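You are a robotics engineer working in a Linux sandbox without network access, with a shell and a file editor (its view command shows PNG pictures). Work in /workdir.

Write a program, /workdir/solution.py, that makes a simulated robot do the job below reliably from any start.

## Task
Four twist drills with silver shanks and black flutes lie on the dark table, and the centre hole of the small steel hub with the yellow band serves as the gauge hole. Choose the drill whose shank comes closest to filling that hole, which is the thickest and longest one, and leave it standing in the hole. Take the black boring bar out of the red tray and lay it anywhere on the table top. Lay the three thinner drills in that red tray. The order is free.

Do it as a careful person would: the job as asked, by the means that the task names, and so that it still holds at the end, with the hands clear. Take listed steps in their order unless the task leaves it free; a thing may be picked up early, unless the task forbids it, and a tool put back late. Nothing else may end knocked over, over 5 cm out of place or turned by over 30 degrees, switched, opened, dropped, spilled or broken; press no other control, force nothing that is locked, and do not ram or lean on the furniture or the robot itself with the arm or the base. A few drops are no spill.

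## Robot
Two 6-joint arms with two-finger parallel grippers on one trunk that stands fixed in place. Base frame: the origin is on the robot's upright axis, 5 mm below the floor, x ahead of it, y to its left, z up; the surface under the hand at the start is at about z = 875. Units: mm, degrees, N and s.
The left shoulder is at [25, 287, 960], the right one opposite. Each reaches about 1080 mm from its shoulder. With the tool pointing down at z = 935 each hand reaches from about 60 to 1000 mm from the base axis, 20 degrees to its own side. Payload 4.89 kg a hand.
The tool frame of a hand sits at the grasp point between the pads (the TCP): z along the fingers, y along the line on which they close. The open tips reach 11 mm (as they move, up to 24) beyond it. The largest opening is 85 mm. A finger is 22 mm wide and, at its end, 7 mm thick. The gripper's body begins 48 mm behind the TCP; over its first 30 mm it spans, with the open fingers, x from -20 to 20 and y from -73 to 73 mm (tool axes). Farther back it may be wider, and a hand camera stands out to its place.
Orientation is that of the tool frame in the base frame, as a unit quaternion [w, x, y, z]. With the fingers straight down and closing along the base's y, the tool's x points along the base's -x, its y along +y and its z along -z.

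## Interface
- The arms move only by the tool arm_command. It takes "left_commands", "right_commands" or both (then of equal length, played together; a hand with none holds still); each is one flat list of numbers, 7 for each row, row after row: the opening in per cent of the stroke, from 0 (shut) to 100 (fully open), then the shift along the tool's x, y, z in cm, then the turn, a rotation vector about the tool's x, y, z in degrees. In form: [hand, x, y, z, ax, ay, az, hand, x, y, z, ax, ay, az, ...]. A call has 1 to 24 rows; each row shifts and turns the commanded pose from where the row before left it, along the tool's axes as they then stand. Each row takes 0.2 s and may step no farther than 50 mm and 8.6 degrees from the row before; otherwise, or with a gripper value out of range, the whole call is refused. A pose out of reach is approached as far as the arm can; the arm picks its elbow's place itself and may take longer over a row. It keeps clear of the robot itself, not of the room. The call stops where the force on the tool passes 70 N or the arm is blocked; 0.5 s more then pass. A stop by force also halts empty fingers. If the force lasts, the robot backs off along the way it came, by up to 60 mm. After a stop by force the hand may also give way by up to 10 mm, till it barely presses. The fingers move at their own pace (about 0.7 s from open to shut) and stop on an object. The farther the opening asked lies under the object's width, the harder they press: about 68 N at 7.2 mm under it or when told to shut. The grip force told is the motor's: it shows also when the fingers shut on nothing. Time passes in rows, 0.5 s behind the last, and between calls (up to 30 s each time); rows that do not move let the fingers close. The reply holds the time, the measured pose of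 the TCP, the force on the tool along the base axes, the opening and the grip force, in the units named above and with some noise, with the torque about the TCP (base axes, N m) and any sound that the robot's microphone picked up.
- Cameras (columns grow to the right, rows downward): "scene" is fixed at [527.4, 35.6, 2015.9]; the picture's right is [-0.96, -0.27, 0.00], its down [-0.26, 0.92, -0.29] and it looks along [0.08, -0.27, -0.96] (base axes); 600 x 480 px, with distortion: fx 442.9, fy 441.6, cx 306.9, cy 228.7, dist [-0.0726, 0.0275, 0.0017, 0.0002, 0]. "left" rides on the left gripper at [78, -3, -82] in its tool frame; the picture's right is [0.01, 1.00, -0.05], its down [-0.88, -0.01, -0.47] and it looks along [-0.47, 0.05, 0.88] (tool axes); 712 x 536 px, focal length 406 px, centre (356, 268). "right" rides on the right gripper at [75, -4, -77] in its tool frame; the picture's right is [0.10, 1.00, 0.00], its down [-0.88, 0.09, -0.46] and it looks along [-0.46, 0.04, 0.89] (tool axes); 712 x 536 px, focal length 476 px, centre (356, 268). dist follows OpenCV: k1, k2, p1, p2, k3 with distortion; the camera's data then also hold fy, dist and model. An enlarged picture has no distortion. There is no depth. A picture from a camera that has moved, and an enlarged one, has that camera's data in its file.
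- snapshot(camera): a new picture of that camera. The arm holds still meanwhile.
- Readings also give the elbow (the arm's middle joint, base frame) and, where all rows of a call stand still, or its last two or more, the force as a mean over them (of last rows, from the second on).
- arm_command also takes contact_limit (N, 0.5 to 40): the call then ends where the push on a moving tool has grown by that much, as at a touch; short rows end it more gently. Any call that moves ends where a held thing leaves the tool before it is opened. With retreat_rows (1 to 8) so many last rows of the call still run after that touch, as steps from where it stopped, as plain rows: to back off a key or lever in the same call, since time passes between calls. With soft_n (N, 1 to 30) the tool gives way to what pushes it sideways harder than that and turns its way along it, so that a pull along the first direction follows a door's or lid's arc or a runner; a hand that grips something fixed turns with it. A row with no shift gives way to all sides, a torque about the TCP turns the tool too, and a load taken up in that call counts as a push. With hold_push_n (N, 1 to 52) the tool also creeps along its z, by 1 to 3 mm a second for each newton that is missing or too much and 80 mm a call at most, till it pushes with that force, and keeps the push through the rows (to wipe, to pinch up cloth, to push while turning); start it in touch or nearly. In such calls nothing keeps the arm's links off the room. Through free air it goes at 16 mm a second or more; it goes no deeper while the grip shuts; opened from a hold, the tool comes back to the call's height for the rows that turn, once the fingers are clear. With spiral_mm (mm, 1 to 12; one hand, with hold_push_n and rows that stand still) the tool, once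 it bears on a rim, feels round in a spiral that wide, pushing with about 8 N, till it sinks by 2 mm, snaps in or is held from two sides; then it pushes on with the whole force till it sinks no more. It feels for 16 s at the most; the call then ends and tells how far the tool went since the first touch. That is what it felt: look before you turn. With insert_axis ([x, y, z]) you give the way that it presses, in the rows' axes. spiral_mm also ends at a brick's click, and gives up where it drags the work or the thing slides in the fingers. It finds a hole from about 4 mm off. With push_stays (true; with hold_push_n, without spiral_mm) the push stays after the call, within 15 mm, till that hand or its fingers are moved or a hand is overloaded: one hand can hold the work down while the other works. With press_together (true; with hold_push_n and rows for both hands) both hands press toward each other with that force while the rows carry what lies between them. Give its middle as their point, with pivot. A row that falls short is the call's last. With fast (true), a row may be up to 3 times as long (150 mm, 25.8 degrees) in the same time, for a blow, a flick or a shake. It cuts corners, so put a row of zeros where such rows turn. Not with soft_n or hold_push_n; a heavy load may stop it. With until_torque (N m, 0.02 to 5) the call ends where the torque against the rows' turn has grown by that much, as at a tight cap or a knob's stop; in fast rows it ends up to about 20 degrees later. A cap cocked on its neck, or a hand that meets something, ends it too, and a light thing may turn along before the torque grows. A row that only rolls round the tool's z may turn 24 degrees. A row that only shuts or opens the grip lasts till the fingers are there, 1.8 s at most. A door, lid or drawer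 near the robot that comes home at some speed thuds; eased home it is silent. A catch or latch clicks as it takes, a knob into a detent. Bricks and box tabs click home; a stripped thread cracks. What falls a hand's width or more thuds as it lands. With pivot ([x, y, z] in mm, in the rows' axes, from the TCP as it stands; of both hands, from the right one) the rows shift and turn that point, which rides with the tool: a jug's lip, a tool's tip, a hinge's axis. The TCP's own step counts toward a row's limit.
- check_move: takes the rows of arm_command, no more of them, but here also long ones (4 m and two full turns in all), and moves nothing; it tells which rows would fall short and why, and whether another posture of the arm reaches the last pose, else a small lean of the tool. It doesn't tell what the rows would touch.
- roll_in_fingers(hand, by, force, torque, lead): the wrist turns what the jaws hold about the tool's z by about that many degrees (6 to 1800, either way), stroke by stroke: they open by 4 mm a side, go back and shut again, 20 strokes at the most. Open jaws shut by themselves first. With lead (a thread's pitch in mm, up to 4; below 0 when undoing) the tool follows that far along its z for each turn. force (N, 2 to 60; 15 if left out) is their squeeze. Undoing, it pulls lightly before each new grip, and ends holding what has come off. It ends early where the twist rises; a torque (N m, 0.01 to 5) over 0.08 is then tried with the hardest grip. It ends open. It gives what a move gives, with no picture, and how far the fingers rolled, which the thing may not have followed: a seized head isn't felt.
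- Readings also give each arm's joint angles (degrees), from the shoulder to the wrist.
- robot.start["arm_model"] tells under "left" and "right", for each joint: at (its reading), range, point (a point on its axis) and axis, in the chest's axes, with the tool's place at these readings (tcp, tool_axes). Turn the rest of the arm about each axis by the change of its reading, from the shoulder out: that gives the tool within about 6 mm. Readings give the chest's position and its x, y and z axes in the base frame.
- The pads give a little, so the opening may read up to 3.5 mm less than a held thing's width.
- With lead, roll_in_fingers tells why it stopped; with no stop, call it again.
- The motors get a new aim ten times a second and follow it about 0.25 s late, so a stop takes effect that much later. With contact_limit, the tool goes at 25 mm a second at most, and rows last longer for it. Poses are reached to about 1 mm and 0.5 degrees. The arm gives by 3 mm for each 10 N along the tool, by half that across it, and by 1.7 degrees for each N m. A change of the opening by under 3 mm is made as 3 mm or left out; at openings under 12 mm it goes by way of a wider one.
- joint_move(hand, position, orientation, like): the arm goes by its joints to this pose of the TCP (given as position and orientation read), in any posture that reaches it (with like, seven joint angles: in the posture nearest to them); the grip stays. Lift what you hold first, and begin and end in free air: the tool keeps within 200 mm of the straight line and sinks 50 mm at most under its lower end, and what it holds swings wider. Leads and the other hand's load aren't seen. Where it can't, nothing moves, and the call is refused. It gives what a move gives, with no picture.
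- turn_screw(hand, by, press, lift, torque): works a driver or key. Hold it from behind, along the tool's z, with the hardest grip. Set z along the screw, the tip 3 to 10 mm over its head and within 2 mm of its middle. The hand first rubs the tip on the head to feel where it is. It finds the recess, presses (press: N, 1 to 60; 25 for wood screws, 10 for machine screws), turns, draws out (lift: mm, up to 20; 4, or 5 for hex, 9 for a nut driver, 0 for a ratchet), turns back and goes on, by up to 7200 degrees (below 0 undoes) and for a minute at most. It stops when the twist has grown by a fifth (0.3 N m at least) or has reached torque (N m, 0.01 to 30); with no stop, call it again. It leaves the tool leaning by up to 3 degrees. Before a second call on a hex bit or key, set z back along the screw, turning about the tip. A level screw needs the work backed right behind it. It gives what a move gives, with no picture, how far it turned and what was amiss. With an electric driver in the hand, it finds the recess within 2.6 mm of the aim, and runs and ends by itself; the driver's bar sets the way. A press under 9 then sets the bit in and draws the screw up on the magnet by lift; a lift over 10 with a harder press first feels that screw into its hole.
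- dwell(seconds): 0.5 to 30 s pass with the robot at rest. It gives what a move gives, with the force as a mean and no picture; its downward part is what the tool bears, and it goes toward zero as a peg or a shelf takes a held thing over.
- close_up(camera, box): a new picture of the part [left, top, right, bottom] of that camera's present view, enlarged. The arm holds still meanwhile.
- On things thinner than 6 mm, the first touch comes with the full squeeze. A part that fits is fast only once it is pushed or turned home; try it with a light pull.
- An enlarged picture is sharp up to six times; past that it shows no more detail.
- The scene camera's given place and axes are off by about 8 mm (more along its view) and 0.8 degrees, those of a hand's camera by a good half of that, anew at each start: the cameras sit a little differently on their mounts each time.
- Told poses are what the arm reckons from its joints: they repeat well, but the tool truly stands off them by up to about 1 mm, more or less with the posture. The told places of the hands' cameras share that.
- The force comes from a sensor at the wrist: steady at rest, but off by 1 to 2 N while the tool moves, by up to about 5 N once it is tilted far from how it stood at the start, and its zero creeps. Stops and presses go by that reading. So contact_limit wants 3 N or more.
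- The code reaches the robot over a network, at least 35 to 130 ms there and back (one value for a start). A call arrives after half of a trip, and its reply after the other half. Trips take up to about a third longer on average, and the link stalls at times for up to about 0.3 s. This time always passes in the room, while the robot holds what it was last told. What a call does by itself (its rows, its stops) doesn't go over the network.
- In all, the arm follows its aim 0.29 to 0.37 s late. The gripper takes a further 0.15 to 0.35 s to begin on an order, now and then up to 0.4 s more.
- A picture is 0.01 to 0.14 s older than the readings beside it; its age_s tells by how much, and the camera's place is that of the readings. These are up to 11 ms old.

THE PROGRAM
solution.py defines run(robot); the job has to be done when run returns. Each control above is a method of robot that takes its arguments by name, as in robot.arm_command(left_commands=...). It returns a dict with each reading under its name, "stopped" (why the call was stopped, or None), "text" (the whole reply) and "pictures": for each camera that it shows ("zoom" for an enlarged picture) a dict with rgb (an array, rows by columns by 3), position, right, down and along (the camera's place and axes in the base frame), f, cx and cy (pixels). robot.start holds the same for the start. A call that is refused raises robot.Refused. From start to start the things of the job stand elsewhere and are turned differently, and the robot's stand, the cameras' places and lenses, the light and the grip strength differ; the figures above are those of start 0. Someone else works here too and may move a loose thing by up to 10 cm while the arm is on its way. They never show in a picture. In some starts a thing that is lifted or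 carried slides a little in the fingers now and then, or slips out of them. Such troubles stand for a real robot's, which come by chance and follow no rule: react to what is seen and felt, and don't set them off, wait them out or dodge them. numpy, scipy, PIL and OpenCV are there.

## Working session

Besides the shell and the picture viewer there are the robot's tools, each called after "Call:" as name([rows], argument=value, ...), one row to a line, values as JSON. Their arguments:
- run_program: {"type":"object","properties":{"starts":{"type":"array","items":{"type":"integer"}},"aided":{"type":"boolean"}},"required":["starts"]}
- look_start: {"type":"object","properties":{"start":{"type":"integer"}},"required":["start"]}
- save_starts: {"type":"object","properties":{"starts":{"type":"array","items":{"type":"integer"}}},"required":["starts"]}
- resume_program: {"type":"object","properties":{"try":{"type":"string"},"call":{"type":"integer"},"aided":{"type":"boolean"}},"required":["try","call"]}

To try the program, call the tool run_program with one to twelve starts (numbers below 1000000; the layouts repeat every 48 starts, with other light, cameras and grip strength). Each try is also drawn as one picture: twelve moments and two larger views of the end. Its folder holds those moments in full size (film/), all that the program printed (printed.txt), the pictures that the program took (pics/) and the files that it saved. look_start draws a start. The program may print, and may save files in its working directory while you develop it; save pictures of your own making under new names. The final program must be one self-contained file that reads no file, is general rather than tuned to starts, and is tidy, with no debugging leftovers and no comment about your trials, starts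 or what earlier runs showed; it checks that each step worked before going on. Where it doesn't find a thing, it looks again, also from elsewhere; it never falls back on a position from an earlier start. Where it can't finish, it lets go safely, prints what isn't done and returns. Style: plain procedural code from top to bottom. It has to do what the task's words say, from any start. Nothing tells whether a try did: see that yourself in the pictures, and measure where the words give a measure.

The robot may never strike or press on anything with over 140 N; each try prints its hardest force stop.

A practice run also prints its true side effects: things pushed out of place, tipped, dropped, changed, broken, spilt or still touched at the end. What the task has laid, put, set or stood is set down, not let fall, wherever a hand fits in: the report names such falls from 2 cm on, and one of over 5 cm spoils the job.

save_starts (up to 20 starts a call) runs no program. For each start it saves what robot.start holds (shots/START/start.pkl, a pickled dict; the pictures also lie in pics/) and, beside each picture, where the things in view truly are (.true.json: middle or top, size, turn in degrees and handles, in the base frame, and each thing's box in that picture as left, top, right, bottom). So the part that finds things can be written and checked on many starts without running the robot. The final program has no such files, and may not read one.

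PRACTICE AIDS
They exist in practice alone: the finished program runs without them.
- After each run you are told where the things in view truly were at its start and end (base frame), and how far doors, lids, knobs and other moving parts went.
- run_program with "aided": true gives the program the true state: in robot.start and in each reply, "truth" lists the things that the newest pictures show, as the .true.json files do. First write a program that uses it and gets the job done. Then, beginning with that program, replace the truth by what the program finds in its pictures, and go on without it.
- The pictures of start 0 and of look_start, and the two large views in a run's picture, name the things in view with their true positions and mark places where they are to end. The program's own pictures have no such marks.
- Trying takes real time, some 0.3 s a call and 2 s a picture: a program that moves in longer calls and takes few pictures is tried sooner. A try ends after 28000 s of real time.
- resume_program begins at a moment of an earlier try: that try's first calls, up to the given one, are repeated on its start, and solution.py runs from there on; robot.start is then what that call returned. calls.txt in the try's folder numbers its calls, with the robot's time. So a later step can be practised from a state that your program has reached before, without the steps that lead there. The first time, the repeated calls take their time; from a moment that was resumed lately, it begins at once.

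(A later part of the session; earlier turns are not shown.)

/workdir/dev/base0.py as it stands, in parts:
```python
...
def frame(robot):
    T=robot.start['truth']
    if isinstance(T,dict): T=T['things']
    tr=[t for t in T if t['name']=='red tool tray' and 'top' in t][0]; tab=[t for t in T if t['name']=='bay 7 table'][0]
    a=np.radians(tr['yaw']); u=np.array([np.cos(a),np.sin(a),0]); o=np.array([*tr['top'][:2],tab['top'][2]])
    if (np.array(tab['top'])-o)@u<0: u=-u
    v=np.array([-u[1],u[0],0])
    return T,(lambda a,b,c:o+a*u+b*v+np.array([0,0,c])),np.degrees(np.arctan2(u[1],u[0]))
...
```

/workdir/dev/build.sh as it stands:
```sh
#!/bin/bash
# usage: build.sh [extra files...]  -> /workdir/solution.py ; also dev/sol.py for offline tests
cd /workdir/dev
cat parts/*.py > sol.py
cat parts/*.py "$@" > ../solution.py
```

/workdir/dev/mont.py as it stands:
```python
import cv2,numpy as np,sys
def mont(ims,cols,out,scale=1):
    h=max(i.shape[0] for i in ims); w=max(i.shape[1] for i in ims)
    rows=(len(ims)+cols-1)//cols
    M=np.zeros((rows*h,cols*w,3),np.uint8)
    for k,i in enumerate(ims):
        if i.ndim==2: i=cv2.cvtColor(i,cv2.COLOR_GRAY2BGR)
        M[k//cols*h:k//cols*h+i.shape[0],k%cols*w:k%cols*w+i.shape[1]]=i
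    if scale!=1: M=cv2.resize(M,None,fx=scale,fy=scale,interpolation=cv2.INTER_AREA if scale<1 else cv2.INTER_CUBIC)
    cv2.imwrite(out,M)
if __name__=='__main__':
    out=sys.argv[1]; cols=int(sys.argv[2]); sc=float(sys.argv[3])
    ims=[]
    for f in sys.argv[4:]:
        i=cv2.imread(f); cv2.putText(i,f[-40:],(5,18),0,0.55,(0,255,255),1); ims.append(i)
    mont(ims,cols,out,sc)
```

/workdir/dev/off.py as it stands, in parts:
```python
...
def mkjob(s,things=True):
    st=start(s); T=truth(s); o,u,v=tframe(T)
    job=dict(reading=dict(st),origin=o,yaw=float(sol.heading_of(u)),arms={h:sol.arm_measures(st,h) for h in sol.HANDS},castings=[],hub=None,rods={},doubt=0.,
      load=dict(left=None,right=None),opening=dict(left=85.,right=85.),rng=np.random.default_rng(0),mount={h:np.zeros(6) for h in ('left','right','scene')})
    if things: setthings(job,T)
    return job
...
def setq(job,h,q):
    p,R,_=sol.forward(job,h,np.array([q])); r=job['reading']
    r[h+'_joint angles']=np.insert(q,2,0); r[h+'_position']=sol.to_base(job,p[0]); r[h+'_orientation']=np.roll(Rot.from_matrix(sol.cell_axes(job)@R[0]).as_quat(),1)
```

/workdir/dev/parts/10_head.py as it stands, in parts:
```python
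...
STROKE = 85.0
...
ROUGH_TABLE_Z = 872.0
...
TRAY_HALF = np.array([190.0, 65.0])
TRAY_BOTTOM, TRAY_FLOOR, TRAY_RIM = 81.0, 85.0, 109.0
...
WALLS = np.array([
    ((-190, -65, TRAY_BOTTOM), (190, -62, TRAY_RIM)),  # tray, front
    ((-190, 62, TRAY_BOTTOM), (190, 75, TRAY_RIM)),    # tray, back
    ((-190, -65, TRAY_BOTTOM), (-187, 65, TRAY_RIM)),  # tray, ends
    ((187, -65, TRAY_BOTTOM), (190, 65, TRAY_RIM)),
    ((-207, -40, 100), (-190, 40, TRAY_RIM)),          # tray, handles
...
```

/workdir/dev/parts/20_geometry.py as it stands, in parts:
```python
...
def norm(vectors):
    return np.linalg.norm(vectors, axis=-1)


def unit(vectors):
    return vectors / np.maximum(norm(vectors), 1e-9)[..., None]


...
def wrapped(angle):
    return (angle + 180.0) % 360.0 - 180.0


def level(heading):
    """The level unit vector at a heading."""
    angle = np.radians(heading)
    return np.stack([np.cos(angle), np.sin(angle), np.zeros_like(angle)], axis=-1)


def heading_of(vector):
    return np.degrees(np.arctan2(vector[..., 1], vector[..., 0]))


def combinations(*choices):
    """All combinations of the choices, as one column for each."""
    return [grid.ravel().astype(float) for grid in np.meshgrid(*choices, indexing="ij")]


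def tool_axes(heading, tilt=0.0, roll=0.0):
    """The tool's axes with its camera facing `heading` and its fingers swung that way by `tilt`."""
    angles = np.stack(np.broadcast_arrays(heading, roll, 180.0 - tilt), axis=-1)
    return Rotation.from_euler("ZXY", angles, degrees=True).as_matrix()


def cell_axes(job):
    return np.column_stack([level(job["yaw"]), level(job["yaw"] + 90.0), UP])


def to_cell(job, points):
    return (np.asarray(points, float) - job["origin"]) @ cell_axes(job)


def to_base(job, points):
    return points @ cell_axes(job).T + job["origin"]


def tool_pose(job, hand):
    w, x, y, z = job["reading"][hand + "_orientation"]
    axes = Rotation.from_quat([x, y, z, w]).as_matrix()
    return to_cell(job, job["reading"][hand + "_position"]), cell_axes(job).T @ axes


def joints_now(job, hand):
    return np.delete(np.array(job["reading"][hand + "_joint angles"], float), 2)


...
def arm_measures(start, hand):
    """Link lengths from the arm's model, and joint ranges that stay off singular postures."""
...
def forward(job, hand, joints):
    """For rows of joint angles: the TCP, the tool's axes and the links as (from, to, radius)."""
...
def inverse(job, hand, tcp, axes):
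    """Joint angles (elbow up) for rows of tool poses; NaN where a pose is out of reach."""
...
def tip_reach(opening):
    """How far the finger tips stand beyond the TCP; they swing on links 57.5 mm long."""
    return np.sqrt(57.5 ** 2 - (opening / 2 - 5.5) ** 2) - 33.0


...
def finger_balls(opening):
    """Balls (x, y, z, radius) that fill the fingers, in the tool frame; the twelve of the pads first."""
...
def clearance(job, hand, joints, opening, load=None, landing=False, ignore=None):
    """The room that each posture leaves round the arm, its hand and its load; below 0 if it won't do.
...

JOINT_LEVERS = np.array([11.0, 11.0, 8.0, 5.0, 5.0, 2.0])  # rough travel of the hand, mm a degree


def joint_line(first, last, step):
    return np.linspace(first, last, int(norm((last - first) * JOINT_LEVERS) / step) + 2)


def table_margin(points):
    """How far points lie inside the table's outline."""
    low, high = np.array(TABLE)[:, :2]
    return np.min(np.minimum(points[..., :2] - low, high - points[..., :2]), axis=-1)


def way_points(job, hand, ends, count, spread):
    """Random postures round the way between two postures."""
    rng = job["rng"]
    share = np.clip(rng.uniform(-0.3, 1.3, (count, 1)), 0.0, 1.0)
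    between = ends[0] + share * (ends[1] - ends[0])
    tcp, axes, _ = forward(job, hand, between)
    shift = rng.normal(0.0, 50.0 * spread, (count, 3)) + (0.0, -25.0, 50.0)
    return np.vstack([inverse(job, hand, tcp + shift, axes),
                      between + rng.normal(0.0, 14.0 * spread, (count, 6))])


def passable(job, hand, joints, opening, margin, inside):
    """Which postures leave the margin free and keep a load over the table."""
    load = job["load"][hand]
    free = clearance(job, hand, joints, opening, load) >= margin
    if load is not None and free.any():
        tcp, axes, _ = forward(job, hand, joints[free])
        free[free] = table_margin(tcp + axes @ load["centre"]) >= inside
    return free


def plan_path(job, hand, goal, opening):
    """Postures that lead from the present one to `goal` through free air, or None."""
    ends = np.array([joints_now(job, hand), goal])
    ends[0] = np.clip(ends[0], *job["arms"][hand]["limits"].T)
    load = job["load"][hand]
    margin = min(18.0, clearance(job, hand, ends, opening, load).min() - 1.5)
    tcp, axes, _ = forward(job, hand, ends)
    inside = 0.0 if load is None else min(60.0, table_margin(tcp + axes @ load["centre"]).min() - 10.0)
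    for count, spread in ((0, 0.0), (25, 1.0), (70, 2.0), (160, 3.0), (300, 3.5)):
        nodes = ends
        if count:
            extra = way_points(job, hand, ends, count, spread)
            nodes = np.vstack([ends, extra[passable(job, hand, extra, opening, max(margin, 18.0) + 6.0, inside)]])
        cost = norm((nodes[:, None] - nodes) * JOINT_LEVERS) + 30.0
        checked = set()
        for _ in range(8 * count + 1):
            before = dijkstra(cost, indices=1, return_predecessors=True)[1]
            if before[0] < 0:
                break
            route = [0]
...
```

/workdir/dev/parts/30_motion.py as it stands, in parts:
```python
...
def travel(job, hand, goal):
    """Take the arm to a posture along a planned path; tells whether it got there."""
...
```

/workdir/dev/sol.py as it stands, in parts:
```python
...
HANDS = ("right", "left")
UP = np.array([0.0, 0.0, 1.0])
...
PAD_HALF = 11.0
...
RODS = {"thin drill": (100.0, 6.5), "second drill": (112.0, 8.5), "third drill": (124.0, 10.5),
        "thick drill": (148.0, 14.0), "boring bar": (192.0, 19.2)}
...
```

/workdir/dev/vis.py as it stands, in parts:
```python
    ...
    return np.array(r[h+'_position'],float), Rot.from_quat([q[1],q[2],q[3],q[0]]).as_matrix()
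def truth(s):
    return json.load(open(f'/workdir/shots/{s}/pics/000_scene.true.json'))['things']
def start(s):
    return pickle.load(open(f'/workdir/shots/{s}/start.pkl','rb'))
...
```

```bash
cd /workdir/dev; python3 - <<'E'
s=open('parts/20_geometry.py').read()
a=s.index('def way_points'); 
s=s[:a]+'''def way_points(job, hand, ends, count, spread):
    """Postures to pass by: random ones round the way, and for a wide search the arm drawn in."""
    rng = job["rng"]
    share = np.clip(rng.uniform(-0.3, 1.3, (count, 1)), 0.0, 1.0)
    between = ends[0] + share * (ends[1] - ends[0])
    tcp, axes, _ = forward(job, hand, between)
    shift = rng.normal(0.0, 40.0 * spread, (count, 3)) + (0.0, -25.0, 45.0)
    found = [inverse(job, hand, tcp + shift, axes), between + rng.normal(0.0, 12.0 * spread, (count, 6))]
    if spread > 1.0:
        found.append([(swing, *DRAWN_IN, ends[:, 5].mean()) for swing in range(-135, 50, 15)])
        found.append([end + (swing, 0, 0, 0, 0, 0) for end in ends for swing in (-40, -25, -10, 10, 25, 40)])
    return np.vstack(found)


def path_room(job, hand, joints, opening):
    """For each posture: its clearance, and how far inside the table's outline it keeps a load."""
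    load = job["load"][hand]
    inside = np.full(len(joints), 1e3)
    if load is not None:
        tcp, axes, _ = forward(job, hand, joints)
        inside = table_margin(tcp + axes @ load["centre"])
    return np.column_stack([clearance(job, hand, joints, opening, load), inside])


def passable(job, hand, joints, opening, ends, room_at_ends):
    """Which postures have room enough; near a tight end of the path, less is asked."""
    away = norm((joints[:, None] - ends) * JOINT_LEVERS)
    eased = np.min(room_at_ends - (1.5, 12.0) + 0.06 * away[..., None], axis=1)
    return np.all(path_room(job, hand, joints, opening) >= np.minimum(eased, (18.0, 60.0)), axis=1)


def plan_path(job, hand, goal, opening):
    """Postures that lead from the present one to `goal` through free air, or None."""
    ends = np.array([np.clip(joints_now(job, hand), *job["arms"][hand]["limits"].T), goal])
    terms = (opening, ends, np.maximum(path_room(job, hand, ends, opening), (-60.0, -1e3)))
    for count, spread in ((0, 0.0), (40, 1.0), (30, 1.6), (120, 2.2), (250, 3.5)):
        nodes = ends
        if count:
            extra = way_points(job, hand, ends, count, spread)
            nodes = np.vstack([ends, extra[passable(job, hand, extra, *terms)]])
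        cost = norm((nodes[:, None] - nodes) * JOINT_LEVERS) + 60.0
        checked = set()
        for _ in range(8 * count + 1):
            before = dijkstra(cost, indices=1, return_predecessors=True)[1]
            if before[0] < 0:
                break
            route = [0]
            while route[-1] != 1:
                route.append(before[route[-1]])
            for a, b in sorted(set(itertools.pairwise(route)) - checked):
                line = joint_line(nodes[a], nodes[b], 14.0)
                if not all(passable(job, hand, part, *terms).all() for part in (line[::7], line)):
                    cost[a, b] = cost[b, a] = 0.0
                    break
                checked.add((a, b))
            else:
                return nodes[route]
    return None


'''
s=s.replace('''mm a degree
''','''mm a degree
DRAWN_IN = (-38.0, 100.0, 62.0, 90.0)  # second to fifth joint, with the hand close to the shoulder
''')
open('parts/20_geometry.py','w').write(s)
E
cat > parts/60_grasp.py <<'E'
# ---------------------------------------------------------------- choosing grips and places

APPROACH = 55.0  # the straight stretch before a grasp or a setting down
TIP_GAP = 0.8    # between the finger tips and the surface under a rod


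def ready_opening(name):
    return RODS[name][1] + 18.0


def grasp_poses(name, centre, heading, grip):
    """Tool poses that hold a lying rod; grip is (offset along the rod, turn against it, tilt)."""
    offset, turn, tilt = np.moveaxis(np.asarray(grip, float), -1, 0)[:3]
    axes = tool_axes(heading + turn, tilt)
    height = RODS[name][1] / 2 - TIP_GAP
    sine, cosine = np.abs(np.sin(np.radians(tilt))), np.cos(np.radians(tilt))
    x = np.maximum(0.0, PAD_HALF - height / np.maximum(2 * sine, 1e-6))
    z = tip_reach(RODS[name][1]) - (height - (PAD_HALF - x) * sine) / cosine
    pinch = np.stack([np.sign(tilt) * x, 0.0 * x, z], axis=-1)
    return centre + offset[..., None] * level(heading) - np.einsum("...ij,...j->...i", axes, pinch), axes


def before_grasp(tcp, axes):
    return tcp + 5.0 * UP - APPROACH * axes[..., 2]


def stretch_room(job, hand, near, far, axes, opening, load=None, ignore=None, count=4):
    """The least clearance on straight stretches of the TCP, each with its own fixed axes."""
    room = np.full(len(near), 1e3)
    spin = inverse(job, hand, near, axes)[:, 5]
    for share in np.linspace(0.0, 1.0, count):
        live = room > 0.0
        if live.any():
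            joints = inverse(job, hand, (near + share * (far - near))[live], axes[live])
            joints[np.abs(joints[:, 5] - spin[live]) > 90.0] = np.nan
            room[live] = np.minimum(room[live], clearance(job, hand, joints, opening, load, True, ignore))
    return room


def in_hand(name, rod, tcp, axes):
    """A rod as a load: its place in the tool frame."""
    return {"name": name, "centre": (rod["centre"] - tcp) @ axes, "axis": rod["axis"] @ axes}


E
./build.sh; cat > feas.py <<'E'
from off import *
from sol import *
for s in range(48):
    job=mkjob(s)
    for h in HANDS: setq(job,h,np.array([-60,*DRAWN_IN,0.]))
    out=[]
    for name,rod in job['rods'].items():
        L=RODS[name][0]
        G=np.column_stack(combinations(np.linspace(-1,1,9)*(L/2-10),[f+k for f in (0,180) for k in (0,-25,25,-50,50)],np.arange(-60,41,10)))
        skew=np.abs(wrapped(2*G[:,1]))/2
        cost=np.abs(G[:,0])/2+skew*1.5+np.abs(G[:,2])/4
        tcp,axes=grasp_poses(name,rod['centre'],heading_of(rod['axis']),G)
        o=name[:3]+':'
        for h in HANDS:
            room=stretch_room(job,h,tcp,before_grasp(tcp,axes),axes,ready_opening(name),ignore=name)
            c=np.where(room>3,cost,1e9); k=c.argmin()
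            o+=(f' {h[0]}({G[k,0]:.0f},{skew[k]:.0f},{G[k,2]:.0f}|{room[k]:.0f})' if c[k]<1e8 else f' {h[0]}-')
        out.append(o.ljust(38))
    print(str(s).ljust(2),*sorted(out))
E
time python3 feas.py
```

```text
0  bor: r(0,0,0|4) l(64,0,30|4)           sec: r(0,0,10|20) l(0,0,10|20)         thi: r(0,0,0|23) l(0,0,0|23)           thi: r(0,0,0|24) l(0,0,0|24)           thi: r(0,0,10|20) l(0,0,10|20)        
1  bor: r(0,25,-30|22) l(0,25,10|14)      sec: r(0,0,-10|13) l(0,0,-10|13)       thi: r(0,0,-10|8) l(0,0,-10|8)         thi: r(0,0,0|23) l(0,0,0|23)           thi: r(0,0,0|24) l(0,0,0|24)          
2  bor: r(0,25,-30|22) l(0,25,10|14)      sec: r(0,0,30|5) l(0,0,-30|5)          thi: r(0,0,-10|3) l(0,0,-10|3)         thi: r(0,0,0|23) l(0,0,0|23)           thi: r(0,0,0|23) l(0,0,0|23)          
3  bor: r(0,25,-50|11) l(0,25,10|4)       sec: r(0,0,-60|13) l(0,0,-60|13)       thi: r(0,0,0|23) l(0,0,0|23)           thi: r(0,0,0|24) l(0,0,-30|22)         thi: r(0,0,30|22) l(-30,0,-20|6)      
4  bor: r(-22,0,-30|3) l(0,25,10|13)      sec: r(0,0,0|4) l(0,0,0|4)             thi: r(0,0,0|11) l(0,0,0|11)           thi: r(0,0,0|23) l(0,0,0|23)           thi: r(0,0,0|4) l(0,0,0|4)            
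5  bor: r(0,25,-20|24) l(0,25,10|10)      sec: r(0,0,-50|4) l(-46,0,30|6)        thi: r(0,0,0|23) l(0,0,0|23)           thi: r(0,0,0|23) l(0,0,0|23)           thi: r(0,0,0|24) l(0,0,0|24)          
6  bor: r(0,25,-20|24) l(0,25,10|10)      sec: r(0,0,-10|12) l(0,0,-10|12)       thi: r(0,0,0|23) l(0,0,0|23)           thi: r(0,0,0|23) l(0,0,0|23)           thi: r(0,0,0|24) l(0,0,0|24)          
7  bor: r(0,25,-20|24) l(0,25,10|14)      sec: r(0,0,0|14) l(0,0,0|14)           thi: r(0,0,0|20) l(0,0,0|20)           thi: r(0,0,0|23) l(0,0,0|23)           thi: r(0,0,0|24) l(0,0,0|24)          
8  bor: r(0,25,20|21) l(0,25,10|6)        sec: r(0,0,0|13) l(0,0,0|13)           thi: r(0,0,0|22) l(0,0,0|22)           thi: r(0,0,0|23) l(0,0,0|23)           thi: r(0,0,40|7) l(0,0,40|7)          
9  bor: r(0,25,20|20) l(0,25,10|4)        sec: r(0,0,-30|13) l(0,0,-30|13)       thi: r(0,0,0|23) l(0,0,0|23)           thi: r(0,0,0|23) l(0,0,0|23)           thi: r(0,0,0|24) l(0,0,10|24)         
10 bor: r(64,0,20|3) l(0,25,10|13)        sec: r(0,0,10|5) l(0,0,-10|7)          thi: r(0,0,-20|8) l(0,0,-20|8)         thi: r(0,0,-40|3) l(16,25,10|10)       thi: r(0,0,0|4) l(0,0,0|17)           
11 bor: r(0,25,20|21) l(0,25,10|14)       sec: r(0,0,30|6) l(0,0,30|6)           thi: r(0,0,0|23) l(0,0,0|23)           thi: r(0,0,0|23) l(0,0,0|23)           thi: r(0,0,0|24) l(0,0,0|24)          
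12 bor: r(0,25,-20|24) l(43,0,20|4)       sec: r(0,0,40|12) l(0,0,40|12)         thi: r(0,0,-30|3) l(0,0,-30|3)         thi: r(0,0,10|21) l(0,0,10|21)         thi: r(0,25,-60|5) l(0,50,-20|8)      
13 bor: r- l(0,0,0|3)                     sec: r(34,50,-50|4) l(0,0,0|21)        thi: r(0,0,-20|24) l(0,0,0|24)         thi: r(0,50,-60|13) l(-26,25,40|17)    thi: r(10,25,-50|17) l(0,0,-20|9)     
14 bor: r(0,0,-10|3) l(0,25,20|21)        sec: r(0,0,0|23) l(0,0,0|23)           thi: r(0,0,-20|5) l(0,0,-20|5)         thi: r(0,0,0|24) l(0,0,-10|24)         thi: r(10,0,40|3) l(0,0,-50|6)        
15 bor: r(0,25,20|21) l(64,0,30|3)        sec: r(0,0,-50|7) l(12,0,40|4)         thi: r(0,0,0|23) l(0,0,0|23)           thi: r(0,0,0|23) l(0,0,0|23)           thi: r(0,0,0|24) l(0,0,0|24)          
16 bor: r(0,25,-40|17) l(64,0,20|4)       sec: r(0,0,0|23) l(0,0,0|23)           thi: r(0,0,0|23) l(0,0,0|23)           thi: r(0,0,0|23) l(0,0,0|23)           thi: r(0,0,0|24) l(0,0,0|24)          
17 bor: r(43,0,10|4) l(0,25,20|21)        sec: r(0,0,20|12) l(0,0,-10|6)         thi: r(0,0,-10|9) l(0,0,-10|9)         thi: r(0,0,0|23) l(0,0,0|23)           thi: r(0,0,10|16) l(0,0,10|16)        
18 bor: r(0,25,-20|24) l(43,0,20|3)       sec: r(0,0,20|14) l(0,0,-10|11)        thi: r(0,0,-20|10) l(0,0,-20|10)       thi: r(0,0,-50|7) l(0,0,-50|7)         thi: r(0,0,0|5) l(0,0,0|5)            
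19 bor: r(0,25,-20|24) l(43,0,20|3)       sec: r(0,0,0|23) l(0,0,0|23)           thi: r(-10,0,-60|5) l(0,50,20|5)       thi: r(0,0,0|23) l(0,0,0|23)           thi: r(0,0,0|24) l(0,0,0|24)          
20 bor: r(0,25,-40|17) l(43,0,20|3)       sec: r(0,0,0|6) l(0,0,0|6)             thi: r(0,0,0|24) l(0,0,0|24)           thi: r(0,0,0|7) l(0,0,0|7)             thi: r(0,0,30|6) l(0,0,30|6)          
21 bor: r(0,25,-10|16) l(0,25,20|20)      sec: r(0,0,0|23) l(0,0,0|23)           thi: r(-40,0,-60|5) l(0,25,30|6)       thi: r(0,0,0|23) l(0,0,0|23)           thi: r(0,0,0|24) l(0,0,0|24)          
22 bor: r(0,0,0|3) l(0,25,20|20)          sec: r(0,0,-40|11) l(0,0,40|11)        thi: r(0,0,-40|7) l(0,0,-40|7)         thi: r(0,0,0|23) l(0,0,0|23)           thi: r(0,0,10|12) l(0,0,0|5)          
23 bor: r(0,25,-20|24) l(43,0,20|3)       sec: r(0,0,-20|4) l(0,0,-20|4)         thi: r(0,0,-30|7) l(0,0,-30|7)         thi: r(0,0,0|23) l(0,0,0|23)           thi: r(0,0,0|4) l(0,0,-10|8)          
24 bor: r(0,0,0|4) l(64,0,40|3)           sec: r(0,0,-10|5) l(0,0,-10|5)         thi: r(-48,0,-60|7) l(0,25,40|9)       thi: r(0,0,0|23) l(0,0,0|23)           thi: r(0,0,20|4) l(0,0,-30|13)        
25 bor: r(0,25,-30|22) l(0,25,10|14)      sec: r(0,0,0|15) l(0,0,0|15)           thi: r(0,0,-20|9) l(0,0,-20|9)         thi: r(0,0,0|23) l(0,0,0|23)           thi: r(0,0,0|24) l(0,0,0|24)          
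26 bor: r(0,25,-40|18) l(0,25,10|13)      sec: r(0,0,-10|3) l(0,0,-10|3)         thi: r(0,0,0|24) l(0,0,0|24)           thi: r(0,0,20|15) l(0,0,-10|10)        thi: r(0,0,20|3) l(0,0,-20|3)         
27 bor: r(0,25,-40|18) l(0,25,10|13)      sec: r(0,0,0|12) l(0,0,0|12)           thi: r(0,0,0|23) l(0,0,0|23)           thi: r(0,0,0|24) l(0,25,30|22)         thi: r(0,25,-40|6) l(0,50,-20|11)     
28 bor: r(0,0,-20|3) l(0,25,20|20)        sec: r(0,0,-60|9) l(-12,0,-50|6)       thi: r(0,0,-10|10) l(0,0,-10|10)       thi: r(0,0,0|23) l(0,0,0|23)           thi: r(0,0,0|24) l(0,0,0|24)          
29 bor: r(0,25,-40|18) l(0,25,10|14)      sec: r(0,0,10|13) l(0,0,10|13)         thi: r(0,0,0|23) l(0,0,0|23)           thi: r(0,0,0|23) l(0,0,0|23)           thi: r(0,0,0|24) l(0,0,10|24)         
30 bor: r(0,25,-30|22) l(0,25,10|14)      sec: r(0,0,20|5) l(0,0,-10|5)          thi: r(0,0,0|20) l(0,0,0|20)           thi: r(0,0,0|23) l(0,0,0|23)           thi: r(0,0,10|14) l(0,0,10|14)        
31 bor: r(0,25,-10|16) l(0,25,10|14)      sec: r(0,25,-60|11) l(-46,25,-60|3)    thi: r(0,0,0|23) l(0,0,0|23)           thi: r(0,0,0|23) l(0,0,0|23)           thi: r(0,0,0|24) l(0,0,0|24)          
32 bor: r(0,25,-30|22) l(0,25,10|14)      sec: r(0,0,0|8) l(0,0,0|8)             thi: r(0,0,0|23) l(0,0,0|23)           thi: r(0,0,0|23) l(0,0,0|23)           thi: r(0,0,0|24) l(0,0,0|24)          
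33 bor: r(0,25,-10|14) l(0,25,20|19)      sec: r(0,0,-40|11) l(0,0,-40|11)       thi: r(0,0,-40|3) l(0,0,-40|3)         thi: r(0,0,-50|6) l(10,0,-40|3)        thi: r(0,0,0|24) l(0,0,10|24)         
34 bor: r(0,25,-10|16) l(43,0,20|3)       sec: r(0,0,0|23) l(0,0,0|23)           thi: r(0,0,0|23) l(0,0,0|23)           thi: r(0,0,0|24) l(0,0,0|24)           thi: r(0,0,0|3) l(0,0,0|3)            
35 bor: r(0,25,-10|15) l(0,25,10|5)       sec: r(-12,0,-60|9) l(-46,0,40|5)      thi: r(0,0,0|15) l(0,0,0|15)           thi: r(0,0,0|23) l(0,0,0|23)           thi: r(0,0,0|24) l(0,0,0|24)          
36 bor: r(0,25,20|19) l(0,25,10|9)        sec: r(0,0,-20|3) l(0,0,-20|3)         thi: r(0,0,0|24) l(0,0,0|24)           thi: r(0,0,10|13) l(0,0,0|5)           thi: r(0,0,20|6) l(0,0,-10|5)         
37 bor: r(-64,25,-50|7) l(43,0,20|3)      sec: r(0,0,20|14) l(0,0,-10|12)        thi: r(0,0,0|23) l(0,0,0|23)           thi: r(0,0,0|24) l(0,0,0|24)           thi: r(0,0,30|4) l(0,0,30|4)          
38 bor: r(0,0,0|3) l(0,25,20|21)          sec: r(0,0,20|6) l(0,0,20|6)           thi: r(0,0,0|23) l(0,0,0|23)           thi: r(0,0,0|23) l(0,0,0|23)           thi: r(0,0,0|24) l(0,0,0|24)          
39 bor: r(0,0,0|3) l(64,0,30|3)           sec: r(0,0,0|10) l(0,0,0|10)           thi: r(0,0,0|20) l(0,0,0|20)           thi: r(0,0,0|23) l(0,0,0|23)           thi: r(0,0,0|23) l(0,0,0|23)          
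40 bor: r(0,25,-30|21) l(43,0,20|3)       sec: r(0,0,20|10) l(0,0,-10|5)         thi: r(0,0,0|23) l(0,0,0|23)           thi: r(0,0,0|23) l(0,0,0|23)           thi: r(0,0,0|24) l(0,0,0|24)          
41 bor: r(0,25,20|21) l(0,25,10|13)       sec: r(0,0,0|6) l(0,0,0|6)             thi: r(0,0,0|23) l(0,0,0|23)           thi: r(0,0,0|24) l(0,0,0|24)           thi: r(0,0,20|8) l(0,0,20|8)          
42 bor: r- l(0,0,0|3)                     sec: r(0,25,-50|5) l(0,0,-10|8)        thi: r(-48,50,-60|14) l(0,0,-50|5)     thi: r(0,0,-40|16) l(0,0,-20|10)       thi: r(0,25,-60|8) l(0,0,-40|13)      
43 bor: r(0,0,0|3) l(0,25,20|21)          sec: r(12,0,-50|7) l(12,0,-50|7)       thi: r(0,0,0|23) l(0,0,0|22)           thi: r(0,0,10|4) l(0,25,30|16)         thi: r(20,0,-50|6) l(20,25,-50|7)     
44 bor: r(0,25,-30|22) l(0,25,10|13)      sec: r(0,0,0|15) l(0,0,0|15)           thi: r(0,0,-50|5) l(30,0,-30|4)        thi: r(0,0,0|23) l(0,0,0|23)           thi: r(0,0,0|24) l(0,0,-10|24)        
45 bor: r(0,25,10|14) l(0,25,20|20)       sec: r(0,0,0|23) l(0,0,0|23)           thi: r(0,0,0|23) l(0,0,0|23)           thi: r(0,0,0|23) l(0,0,0|23)           thi: r(0,0,0|24) l(0,0,10|24)         
46 bor: r(0,25,-40|17) l(0,25,10|14)      sec: r(0,0,0|13) l(0,0,0|13)           thi: r(0,0,0|23) l(0,0,0|23)           thi: r(0,0,0|24) l(0,0,0|24)           thi: r(0,50,40|7) l(0,50,40|7)        
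47 bor: r(0,25,-20|24) l(0,25,10|3)       sec: r(0,0,0|5) l(0,0,0|5)             thi: r(0,0,-60|13) l(30,0,-40|8)       thi: r(0,0,0|22) l(0,0,0|22)           thi: r(0,0,0|24) l(0,0,0|24)          
real	1m34.176s
user	1m32.589s
sys	0m1.285s
```

```bash
cd /workdir/dev; cat > parts/40_camera.py <<'E'
# ---------------------------------------------------------------- cameras

def shoot(job, hand, box=None):
    """A new picture by a hand's camera, with a mask of what the hand itself doesn't hide."""
    robot = job["robot"]
    reply = robot.snapshot(camera=hand) if box is None else robot.close_up(camera=hand, box=box)
    shot = dict(reply["pictures"][hand if box is None else "zoom"], camera=hand)
    tcp, axes = tool_pose(job, hand)
    balls = finger_balls(job["reading"][hand + "_gripper_width"])
    shot["fingers"] = np.column_stack([to_base(job, tcp + balls[:, :3] @ axes.T), balls[:, 3]])
    return shot


def camera_pose(shot, mount):
    """A camera's place and axes in the base frame, corrected for how it truly sits on its mount."""
    told = Rotation.from_matrix(np.column_stack([shot["right"], shot["down"], shot["along"]]))
    return shot["position"] + told.apply(mount[:3]), (told * Rotation.from_rotvec(mount[3:], degrees=True)).as_matrix()


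def eye_of(job, shot):
    place, axes = camera_pose(shot, job["mount"][shot["camera"]])
    return to_cell(job, place), cell_axes(job).T @ axes


def project(job, shot, points):
    """The pixels at which points of the cell show; far outside the picture if they are out of view."""
    eye, axes = eye_of(job, shot)
    seen = (points - eye) @ axes
    depth = np.maximum(seen[..., 2], 1.0)
    x, y = seen[..., 0] / depth, seen[..., 1] / depth
    if "dist" in shot:
        k1, k2, p1, p2, k3 = shot["dist"]
        r2 = np.minimum(x * x + y * y, 2.0)
        grow = 1.0 + r2 * (k1 + r2 * (k2 + r2 * k3)) + 2 * (p1 * np.clip(y, -2, 2) + p2 * np.clip(x, -2, 2))
        x, y = x * grow + p2 * r2, y * grow + p1 * r2
    return np.stack([shot["cx"] - 0.5 + shot["f"] * x, shot["cy"] - 0.5 + shot.get("fy", shot["f"]) * y], axis=-1)


def sample(image, pixels):
    pixels = np.clip(pixels, -9, 9999).astype(np.float32)
    flat = pixels.reshape(-1, pixels.shape[-2], 2)
    return cv2.remap(image, flat, None, cv2.INTER_LINEAR).reshape(pixels.shape[:-1] + image.shape[2:])


def plane_grid(low, high, height, cell):
    """Points of a level plane, `cell` mm apart; columns run along x and rows along y."""
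    x, y = np.meshgrid(np.arange(low[0], high[0], cell), np.arange(low[1], high[1], cell))
    return np.stack([x, y, np.full(x.shape, height)], axis=-1).astype(float)


def blur(image, sigma):
    return cv2.GaussianBlur(image, (0, 0), sigma)


def paint_hull(job, shot, canvas, points, value):
    """Fill the outline in which a convex body, given by points on it, shows."""
    eye, axes = eye_of(job, shot)
    points = points[(points - eye) @ axes[:, 2] > 15.0]
    if len(points) > 2:
        hull = cv2.convexHull(np.round(16 * project(job, shot, points)).astype(np.int32))
        cv2.fillConvexPoly(canvas, hull, value, shift=4)


def box_points(low, high):
    return np.column_stack(combinations(*(np.linspace(a, b, n) for a, b, n in zip(low, high, (9, 3, 2)))))


def open_view(job, shot, past_tray=True):
    """A mask of the pixels that aren't hidden by the fingers, nor by the tray if looking past it."""
    mask = np.ones(shot["rgb"].shape[:2], np.float32)
    balls = shot.get("fingers", np.zeros((0, 4)))
    for finger in (balls[::2], balls[1::2]):
        for part in (finger[:10], finger[8:]):
            corners = part[:, None, :3] + (part[:, None, 3:] + 1.5) * unit(box_points((-1, -1, -1), (1, 1, 1)))
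            paint_hull(job, shot, mask, corners.reshape(-1, 3), 0.0)
    if past_tray:
        paint_hull(job, shot, mask, box_points((-193, -67, TRAY_BOTTOM - 2), (193, 75, TRAY_RIM)), 0.0)
        for low, high in WALLS[4:8]:
            paint_hull(job, shot, mask, box_points(low - 2, high + 2), 0.0)
    return mask


def brightness(shot):
    """The picture's log brightness, in which contrasts don't depend on the light."""
    if "log" not in shot:
        shot["log"] = np.log(shot["rgb"].mean(axis=2, dtype=np.float32) + 6.0)
    return shot["log"]


def aim_camera(job, hand, target, heading, pitch, distance, freedom=1.0):
    """A posture from which a hand's camera looks at a point, as nearly as wished as can be; or None."""
    wishes = np.column_stack(combinations((0, -70, 70, -140, 140), (0, -70, 70, -140), np.arange(-180, 180, 30),
                                          (0, -15, 15, 30), (0, -60)))
    cost = np.abs(wishes) @ (1 / 40, 1 / 40, 1 / (30 * freedom), 1 / 15, 1 / 60)
    eye, along = job["eye"][hand]
    for batch in np.array_split(wishes[np.argsort(cost)], 16):
        axes = tool_axes(heading + batch[:, 2], pitch + batch[:, 3] + np.degrees(np.arcsin(along[0])))
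        sight = eye + (distance + batch[:, 4:]) * along
        tcp = target + batch[:, :3] * (1, 1, 0) - np.einsum("nij,nj->ni", axes, sight)
        joints = inverse(job, hand, tcp, axes)
        free = clearance(job, hand, joints, STROKE) > 20.0
        if free.any():
            return joints[free.argmax()]
    return None


# ---------------------------------------------------------------- finding the cell

def redness(rgb):
    """How red each pixel is, from 0 to 1, whatever the picture's colour cast."""
    red, green, blue = np.moveaxis(np.log(rgb.astype(np.float32) + 14.0), -1, 0)
    over_green, over_blue = (d - np.percentile(d, 30) for d in (red - green, red - blue))
    return np.clip((np.minimum(over_green, over_blue) - 0.22) / 0.2, 0.0, 1.0)


def locate_tray(job, shots):
    """Set the cell frame roughly, by the best fit of the tray's outline to what is red."""
    job.update(origin=np.array([0.0, 0.0, ROUGH_TABLE_Z]), yaw=0.0)
    grid = plane_grid((0, -1000), (1400, 1100), 100.0, 5.0)
    red = np.max([sample(redness(shot["rgb"]), project(job, shot, grid)) for shot in shots], axis=0)
    near = plane_grid((-250, -250), (251, 251), 0.0, 5.0)
    fits = []
    for yaw in np.arange(0.0, 180.0, 1.5):
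        outside = np.maximum(abs(near @ level(yaw)) - TRAY_HALF[0], abs(near @ level(yaw + 90)) - TRAY_HALF[1])
        kernel = np.clip(-outside / 5, -1, 1) * (outside < 25) / np.sum(outside < 0)
        _, score, _, (column, row) = cv2.minMaxLoc(cv2.filter2D(red, -1, kernel.astype(np.float32)))
        fits.append((score, yaw, row, column))
    score, yaw, row, column = max(fits)
    origin = np.append(grid[row, column, :2], ROUGH_TABLE_Z)
    job.update(origin=origin, yaw=yaw if origin @ level(yaw + 90) > 0 else yaw - 180.0)
    return score > 0.45


E
./build.sh; cat > t_tray.py <<'E'
from off import *
import os
for s in sorted(map(int,os.listdir('../shots'))):
    job=mkjob(s); ref=dict(job); st=start(s)
    t=time.time(); ok=sol.locate_tray(job,[dict(st['pictures']['scene'],camera='scene')])
    print(s,ok,sol.to_cell(ref,job['origin']).round(),round(job['yaw']-ref['yaw'],1),round(time.time()-t,1),end=' | ')
E
python3 t_tray.py
```

```text
0 True [10. 19. -3.] 1.2 0.4 | 1 False [45.  5. -6.] -5.8 0.4 | 2 True [-19. -10.  -2.] 1.6 0.4 | 3 False [-29.  23.   5.] 1.0 0.4 | 4 True [  8. -23.  11.] -0.9 0.4 | 5 True [ 31. -14.   1.] 0.7 0.4 | 6 True [12. -7. -8.] 1.0 0.4 | 7 True [ 4. 10. -3.] 4.2 0.4 | 8 True [-14.  -2.   3.] 1.8 0.5 | 9 True [ 16. -19.  11.] -0.6 0.4 | 10 False [-0. 16.  5.] 3.9 0.4 | 11 True [-35.   4.  -5.] 1.6 0.4 | 12 True [41. -2. -2.] 0.1 0.4 | 13 True [35. 13.  0.] -4.3 0.4 | 14 True [13.  3. 11.] -0.5 0.4 | 15 True [ 6. -8. 12.] 0.6 0.4 | 16 True [17. -2.  1.] -1.0 0.4 | 17 True [13. 17. 10.] -3.0 0.4 | 18 False [-21.  -7.   0.] -0.2 0.4 | 19 True [53. 13.  1.] -3.0 0.4 | 20 True [26. -8. -6.] -1.3 0.5 | 21 True [34.  8.  6.] -0.2 0.4 | 22 True [40. -4. -2.] -0.4 0.4 | 23 True [-24.  18.  -2.] 3.6 0.5 | 24 True [45. 23.  8.] -6.6 0.5 | 25 False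 [51. -6.  9.] -7.6 0.5 | 26 True [-42.   5.  12.] -1.1 0.5 | 27 False [-51.   8.  -8.] -0.0 0.5 | 28 True [-36. -10.   3.] 3.0 0.5 | 29 True [48.  7.  3.] -4.8 0.5 | 30 True [-21. -11.  10.] 0.8 0.5 | 31 True [30.  6. -8.] -0.6 0.5 | 32 True [30. 22. 10.] -0.3 0.5 | 33 True [23. 18. 10.] 0.7 0.5 | 34 True [19. 11. -2.] 0.9 0.5 | 35 True [-36.  -1.  -4.] 2.0 0.5 | 36 True [35. 16.  2.] -2.2 0.5 | 37 True [18. -5. -3.] -1.7 0.5 | 38 False [ -6. -12.   5.] 3.0 0.5 | 39 True [10. -3.  9.] 0.9 0.5 | 40 True [-12.  -3.   6.] 1.4 0.5 | 41 True [-11.   2.  -8.] 0.0 0.5 | 42 True [25. 12.  2.] -0.8 0.5 | 43 True [25. 44. -2.] -2.7 0.5 | 44 False [-34. -19.  -3.] -2.0 0.5 | 45 False [-16.  10.   6.] 1.7 0.5 | 46 True [26.  9. -4.] -3.1 0.5 | 47 True [8. 5. 9.] 1.8 0.5 | 48 True [22.  2. -3.] 1.2 0.5 | 49 True [31.  5. -6.] 0.2 0.5 | 61 True [-11.   7.   0.] -4.3 0.5 | 90 True [20. 17.  2.] -0.6 0.5 | 91 True [43.  8. -2.] -2.7 0.5 | 96 True [36. -4. -3.] 1.2 0.5 | 109 True [-26.   3.   0.] 1.7 0.5 | 138 True [ 30. -13.   2.] -0.6 0.5 | Traceback (most recent call last):
  File "/workdir/dev/t_tray.py", line 4, in <module>
    job=mkjob(s); ref=dict(job); st=start(s)
  File "/workdir/dev/off.py", line 4, in mkjob
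    st=start(s); T=truth(s); o,u,v=tframe(T)
                                   ~~~~~~^^^
  File "/workdir/dev/vis.py", line 32, in tframe
    tr=[t for t in T if t['name']=='red tool tray' and 'top' in t][0]; tab=[t for t in T if t['name']=='bay 7 table'][0]
                                                                           ~~~~~~~~~~~~~~~~~~~~~~~~~~~~~~~~~~~~~~~~~~^^^
IndexError: list index out of range
```

```bash
cd /workdir/dev; python3 - <<'E'
s=open('vis.py').read()
s=s.replace("def truth(s):\n","def truth(s):\n    s%=48\n")
open('vis.py','w').write(s)
E
python3 -c "
from off import *
ims=[]
for s in (1,25,24,27,43,3):
    job=mkjob(s); st=start(s); sh=dict(st['pictures']['scene'],camera='scene')
    g=sol.plane_grid((-300,-200),(300,200),100,1.); uv=sol.project(job,sh,g)
    a=sol.sample(sh['rgb'],uv)[:,:,::-1].copy(); cv2.rectangle(a,(110,135),(490,265),(0,255,0)); ims+=[a,(sol.sample(sol.redness(sh['rgb']),uv)*255).astype(np.uint8)]
mont(ims,4,'../view/a.png',0.7)
"
```

```text
(no output)
```

View /workdir/view/a.png

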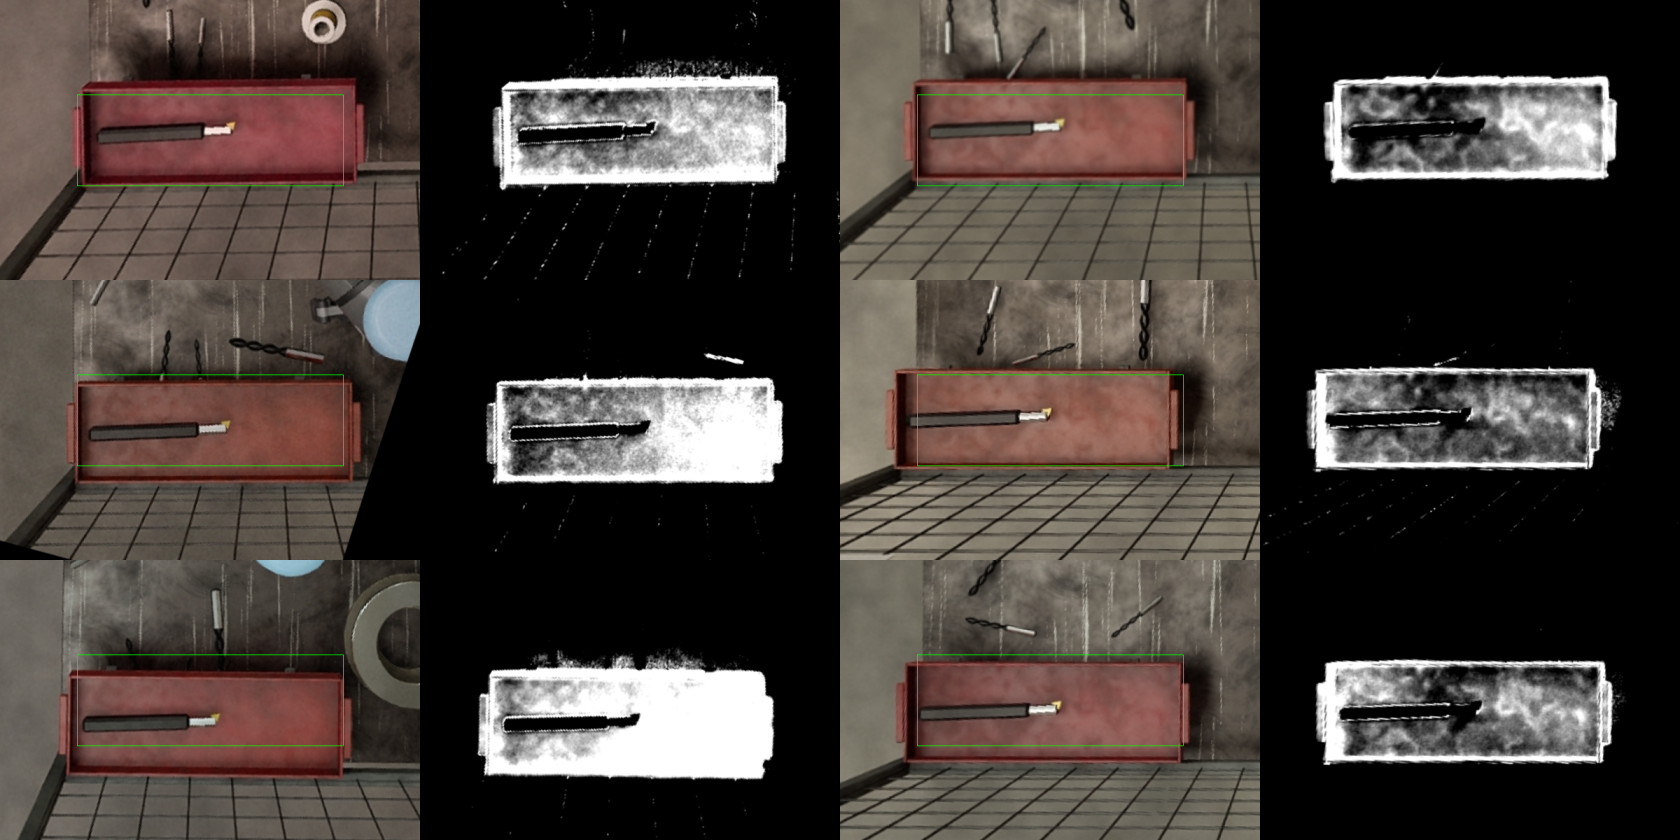

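```bash
cd /workdir/dev; python3 - <<'E'
s=open('parts/10_head.py').read()
a=s.index('TRAY_HALF'); b=s.index('BEAM')
s=s[:a]+'''TRAY_HALF = np.array([195.0, 70.0])
TRAY_BOTTOM, TRAY_FLOOR, TRAY_RIM = 81.0, 85.0, 109.0
TABLE = ((-228, -485, -900), (745, 100, 0))
SURFACES = np.array([TABLE, ((-195, -70, TRAY_BOTTOM), (195, 70, TRAY_FLOOR))], float)
WALLS = np.array([
    ((-195, -70, TRAY_BOTTOM), (195, -66, TRAY_RIM)),  # tray, front and back
    ((-195, 66, TRAY_BOTTOM), (195, 70, TRAY_RIM)),
    ((-195, -70, TRAY_BOTTOM), (-191, 70, TRAY_RIM)),  # tray, ends
    ((191, -70, TRAY_BOTTOM), (195, 70, TRAY_RIM)),
    ((-207, -42, 101), (-195, 42, TRAY_RIM)),          # tray, handles
    ((195, -42, 101), (207, 42, TRAY_RIM)),
    ((-148, -78, 76), (-128, 75, TRAY_BOTTOM)),        # arms under the tray
    ((112, -78, 76), (148, 75, TRAY_BOTTOM)),
    ((-232, 73, 0), (-190, 106, 770)),                 # fence: post, mesh and top rail
    ((-232, 79, 0), (745, 95, 770)),
    ((-232, 73, 690), (745, 106, 770)),
    ((600, -600, 0), (2000, 2000, 2000)),              # milling machine
], float)
'''+s[b:]
open('parts/10_head.py','w').write(s)
s=open('parts/40_camera.py').read()
s=s.replace("- 0.22) / 0.2","- 0.12) / 0.14").replace("(1400, 1100), 100.0","(1400, 1100), TRAY_RIM").replace("box_points((-193, -67, TRAY_BOTTOM - 2), (193, 75, TRAY_RIM))","box_points((-197, -72, TRAY_BOTTOM - 1), (197, 72, TRAY_RIM))")
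open('parts/40_camera.py','w').write(s)
E
./build.sh; python3 t_tray.py
cat > collect1.py <<'E'
SURVEY = (((-110, -120), 90, 48, 340), ((110, -120), 90, 48, 340), ((170, -330), 135, 12, 350), ((-80, -340), 30, 12, 350), ((20, -230), 0, 38, 330))
def run(robot):
    import pickle,time
    st=robot.start
    job=dict(robot=robot,reading=st,arms={h:arm_measures(st,h) for h in HANDS},castings=[],hub=None,rods={},doubt=0.,
      load=dict(left=None,right=None),opening=dict(left=85.,right=85.),rng=np.random.default_rng(0),mount={h:np.zeros(6) for h in ('left','right','scene')},eye={})
    t0=time.time()
    locate_tray(job,[dict(st['pictures']['scene'],camera='scene')])
    for h in HANDS:
        tcp,axes=tool_pose(job,h); e,a=eye_of(job,dict(st['pictures'][h],camera=h)); job['eye'][h]=((e-tcp)@axes,a[:,2]@axes)
    shots=[]
    job['doubt']=25.
    for h in HANDS:
        for tg,hd,pi,di in SURVEY:
            q=aim_camera(job,h,np.array([*tg,0.]),hd,pi,di)
            ok=q is not None and travel(job,h,q)
            print(h,ok,None if q is None else np.round(joints_now(job,h)-q,1),job['reading']['t'],round(time.time()-t0))
            if ok: shots.append(dict(shoot(job,h),reading={k:v for k,v in job['reading'].items() if k!='truth'}))
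        if h=='right': travel(job,h,np.array([-60,*DRAWN_IN,0.]))
    del job['robot']
    pickle.dump((job,shots),open('survey.pkl','wb'))
E
./build.sh collect1.py
```

```text
0 True [-11.  18.  -3.] -0.3 0.5 | 1 True [ 11. -11.  -6.] 0.2 0.5 | 2 True [  2. -18.  -2.] 0.1 0.5 | 3 True [-9. 13.  5.] -0.5 0.5 | 4 True [  1. -23.  11.] -0.9 0.5 | 5 True [  6. -18.   1.] 0.7 0.5 | 6 True [12. -7. -8.] 2.5 0.5 | 7 True [-21.  11.  -3.] 1.2 0.5 | 8 True [11. -8.  3.] 0.3 0.5 | 9 True [ 19. -23.  11.] -0.6 0.5 | 10 True [25.  7.  5.] -0.6 0.5 | 11 True [-21.  -3.  -5.] 0.1 0.5 | 12 True [10. -7. -2.] 0.1 0.5 | 13 True [-1. -4.  0.] 0.2 0.5 | 14 True [-12.   1.  11.] 1.0 0.5 | 15 True [-12.  -9.  12.] 0.6 0.5 | 16 True [-8. -5.  1.] -1.0 0.5 | 17 True [-19.  15.  10.] 0.0 0.5 | 18 True [ -3. -16.   0.] -0.2 0.5 | 19 True [14. 12.  1.] -0.0 0.5 | 20 True [ 5. -6. -6.] 1.7 0.5 | 21 True [ 5. -3.  6.] -0.2 0.5 | 22 True [16. -7. -2.] -0.4 0.5 | 23 True [-5.  2. -2.] -0.9 0.5 | 24 True [ 8. 12.  8.] -0.6 0.5 | 25 True [  5. -23.   9.] -0.1 0.5 | 26 True [-21.  -2.  12.] -1.1 0.5 | 27 True [-32.  -2.  -8.] -0.0 0.5 | 28 True [-15. -16.   3.] -0.0 0.5 | 29 True [ 8. -8.  3.] -0.3 0.5 | 30 True [ -3. -15.  10.] 0.8 0.5 | 31 True [-8. -1. -8.] -0.6 0.5 | 32 True [-3. 14. 10.] 1.2 0.5 | 33 True [-2. 14. 10.] 0.7 0.5 | 34 True [-2. 10. -2.] -0.6 0.5 | 35 True [-15.  -9.  -4.] -1.0 0.5 | 36 True [10. 14.  2.] -0.7 0.5 | 37 True [-10.  -5.  -3.] -0.2 0.5 | 38 True [ 19. -17.   5.] 0.0 0.5 | 39 True [-4. -5.  9.] -0.6 0.5 | 40 True [ 5. -7.  6.] -0.1 0.5 | 41 True [ 3. -6. -8.] 1.5 0.4 | 42 True [5. 2. 2.] -0.8 0.5 | 43 True [-5. 35. -2.] 1.8 0.4 | 44 True [-17.   6.  -3.] -0.5 0.5 | 45 True [5. 8. 6.] 0.2 0.5 | 46 True [ 1.  6. -4.] -1.6 0.5 | 47 True [8. 5. 9.] -1.2 0.5 | 48 True [-6.  0.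 -3.] -0.3 0.4 | 49 True [ 6. -0. -6.] 0.2 0.5 | 61 True [4. 6. 0.] -4.3 0.5 | 90 True [-15.   7.   2.] -0.8 0.5 | 91 True [ 3. -0. -2.] 0.3 0.5 | 96 True [  5. -10.  -3.] 1.2 0.5 | 109 True [-1. -4.  0.] 0.2 0.5 | 138 True [ 15. -23.   2.] -0.8 0.5 | 139 True [-67.  -7.  -2.] 3.3 0.5 | 186 True [ 0. 17.  2.] -0.8 0.5 | 1002 True [ 65. -19.   2.] -0.8 0.5 | 1003 True [13. -1. -2.] 1.8 0.4 | 
```

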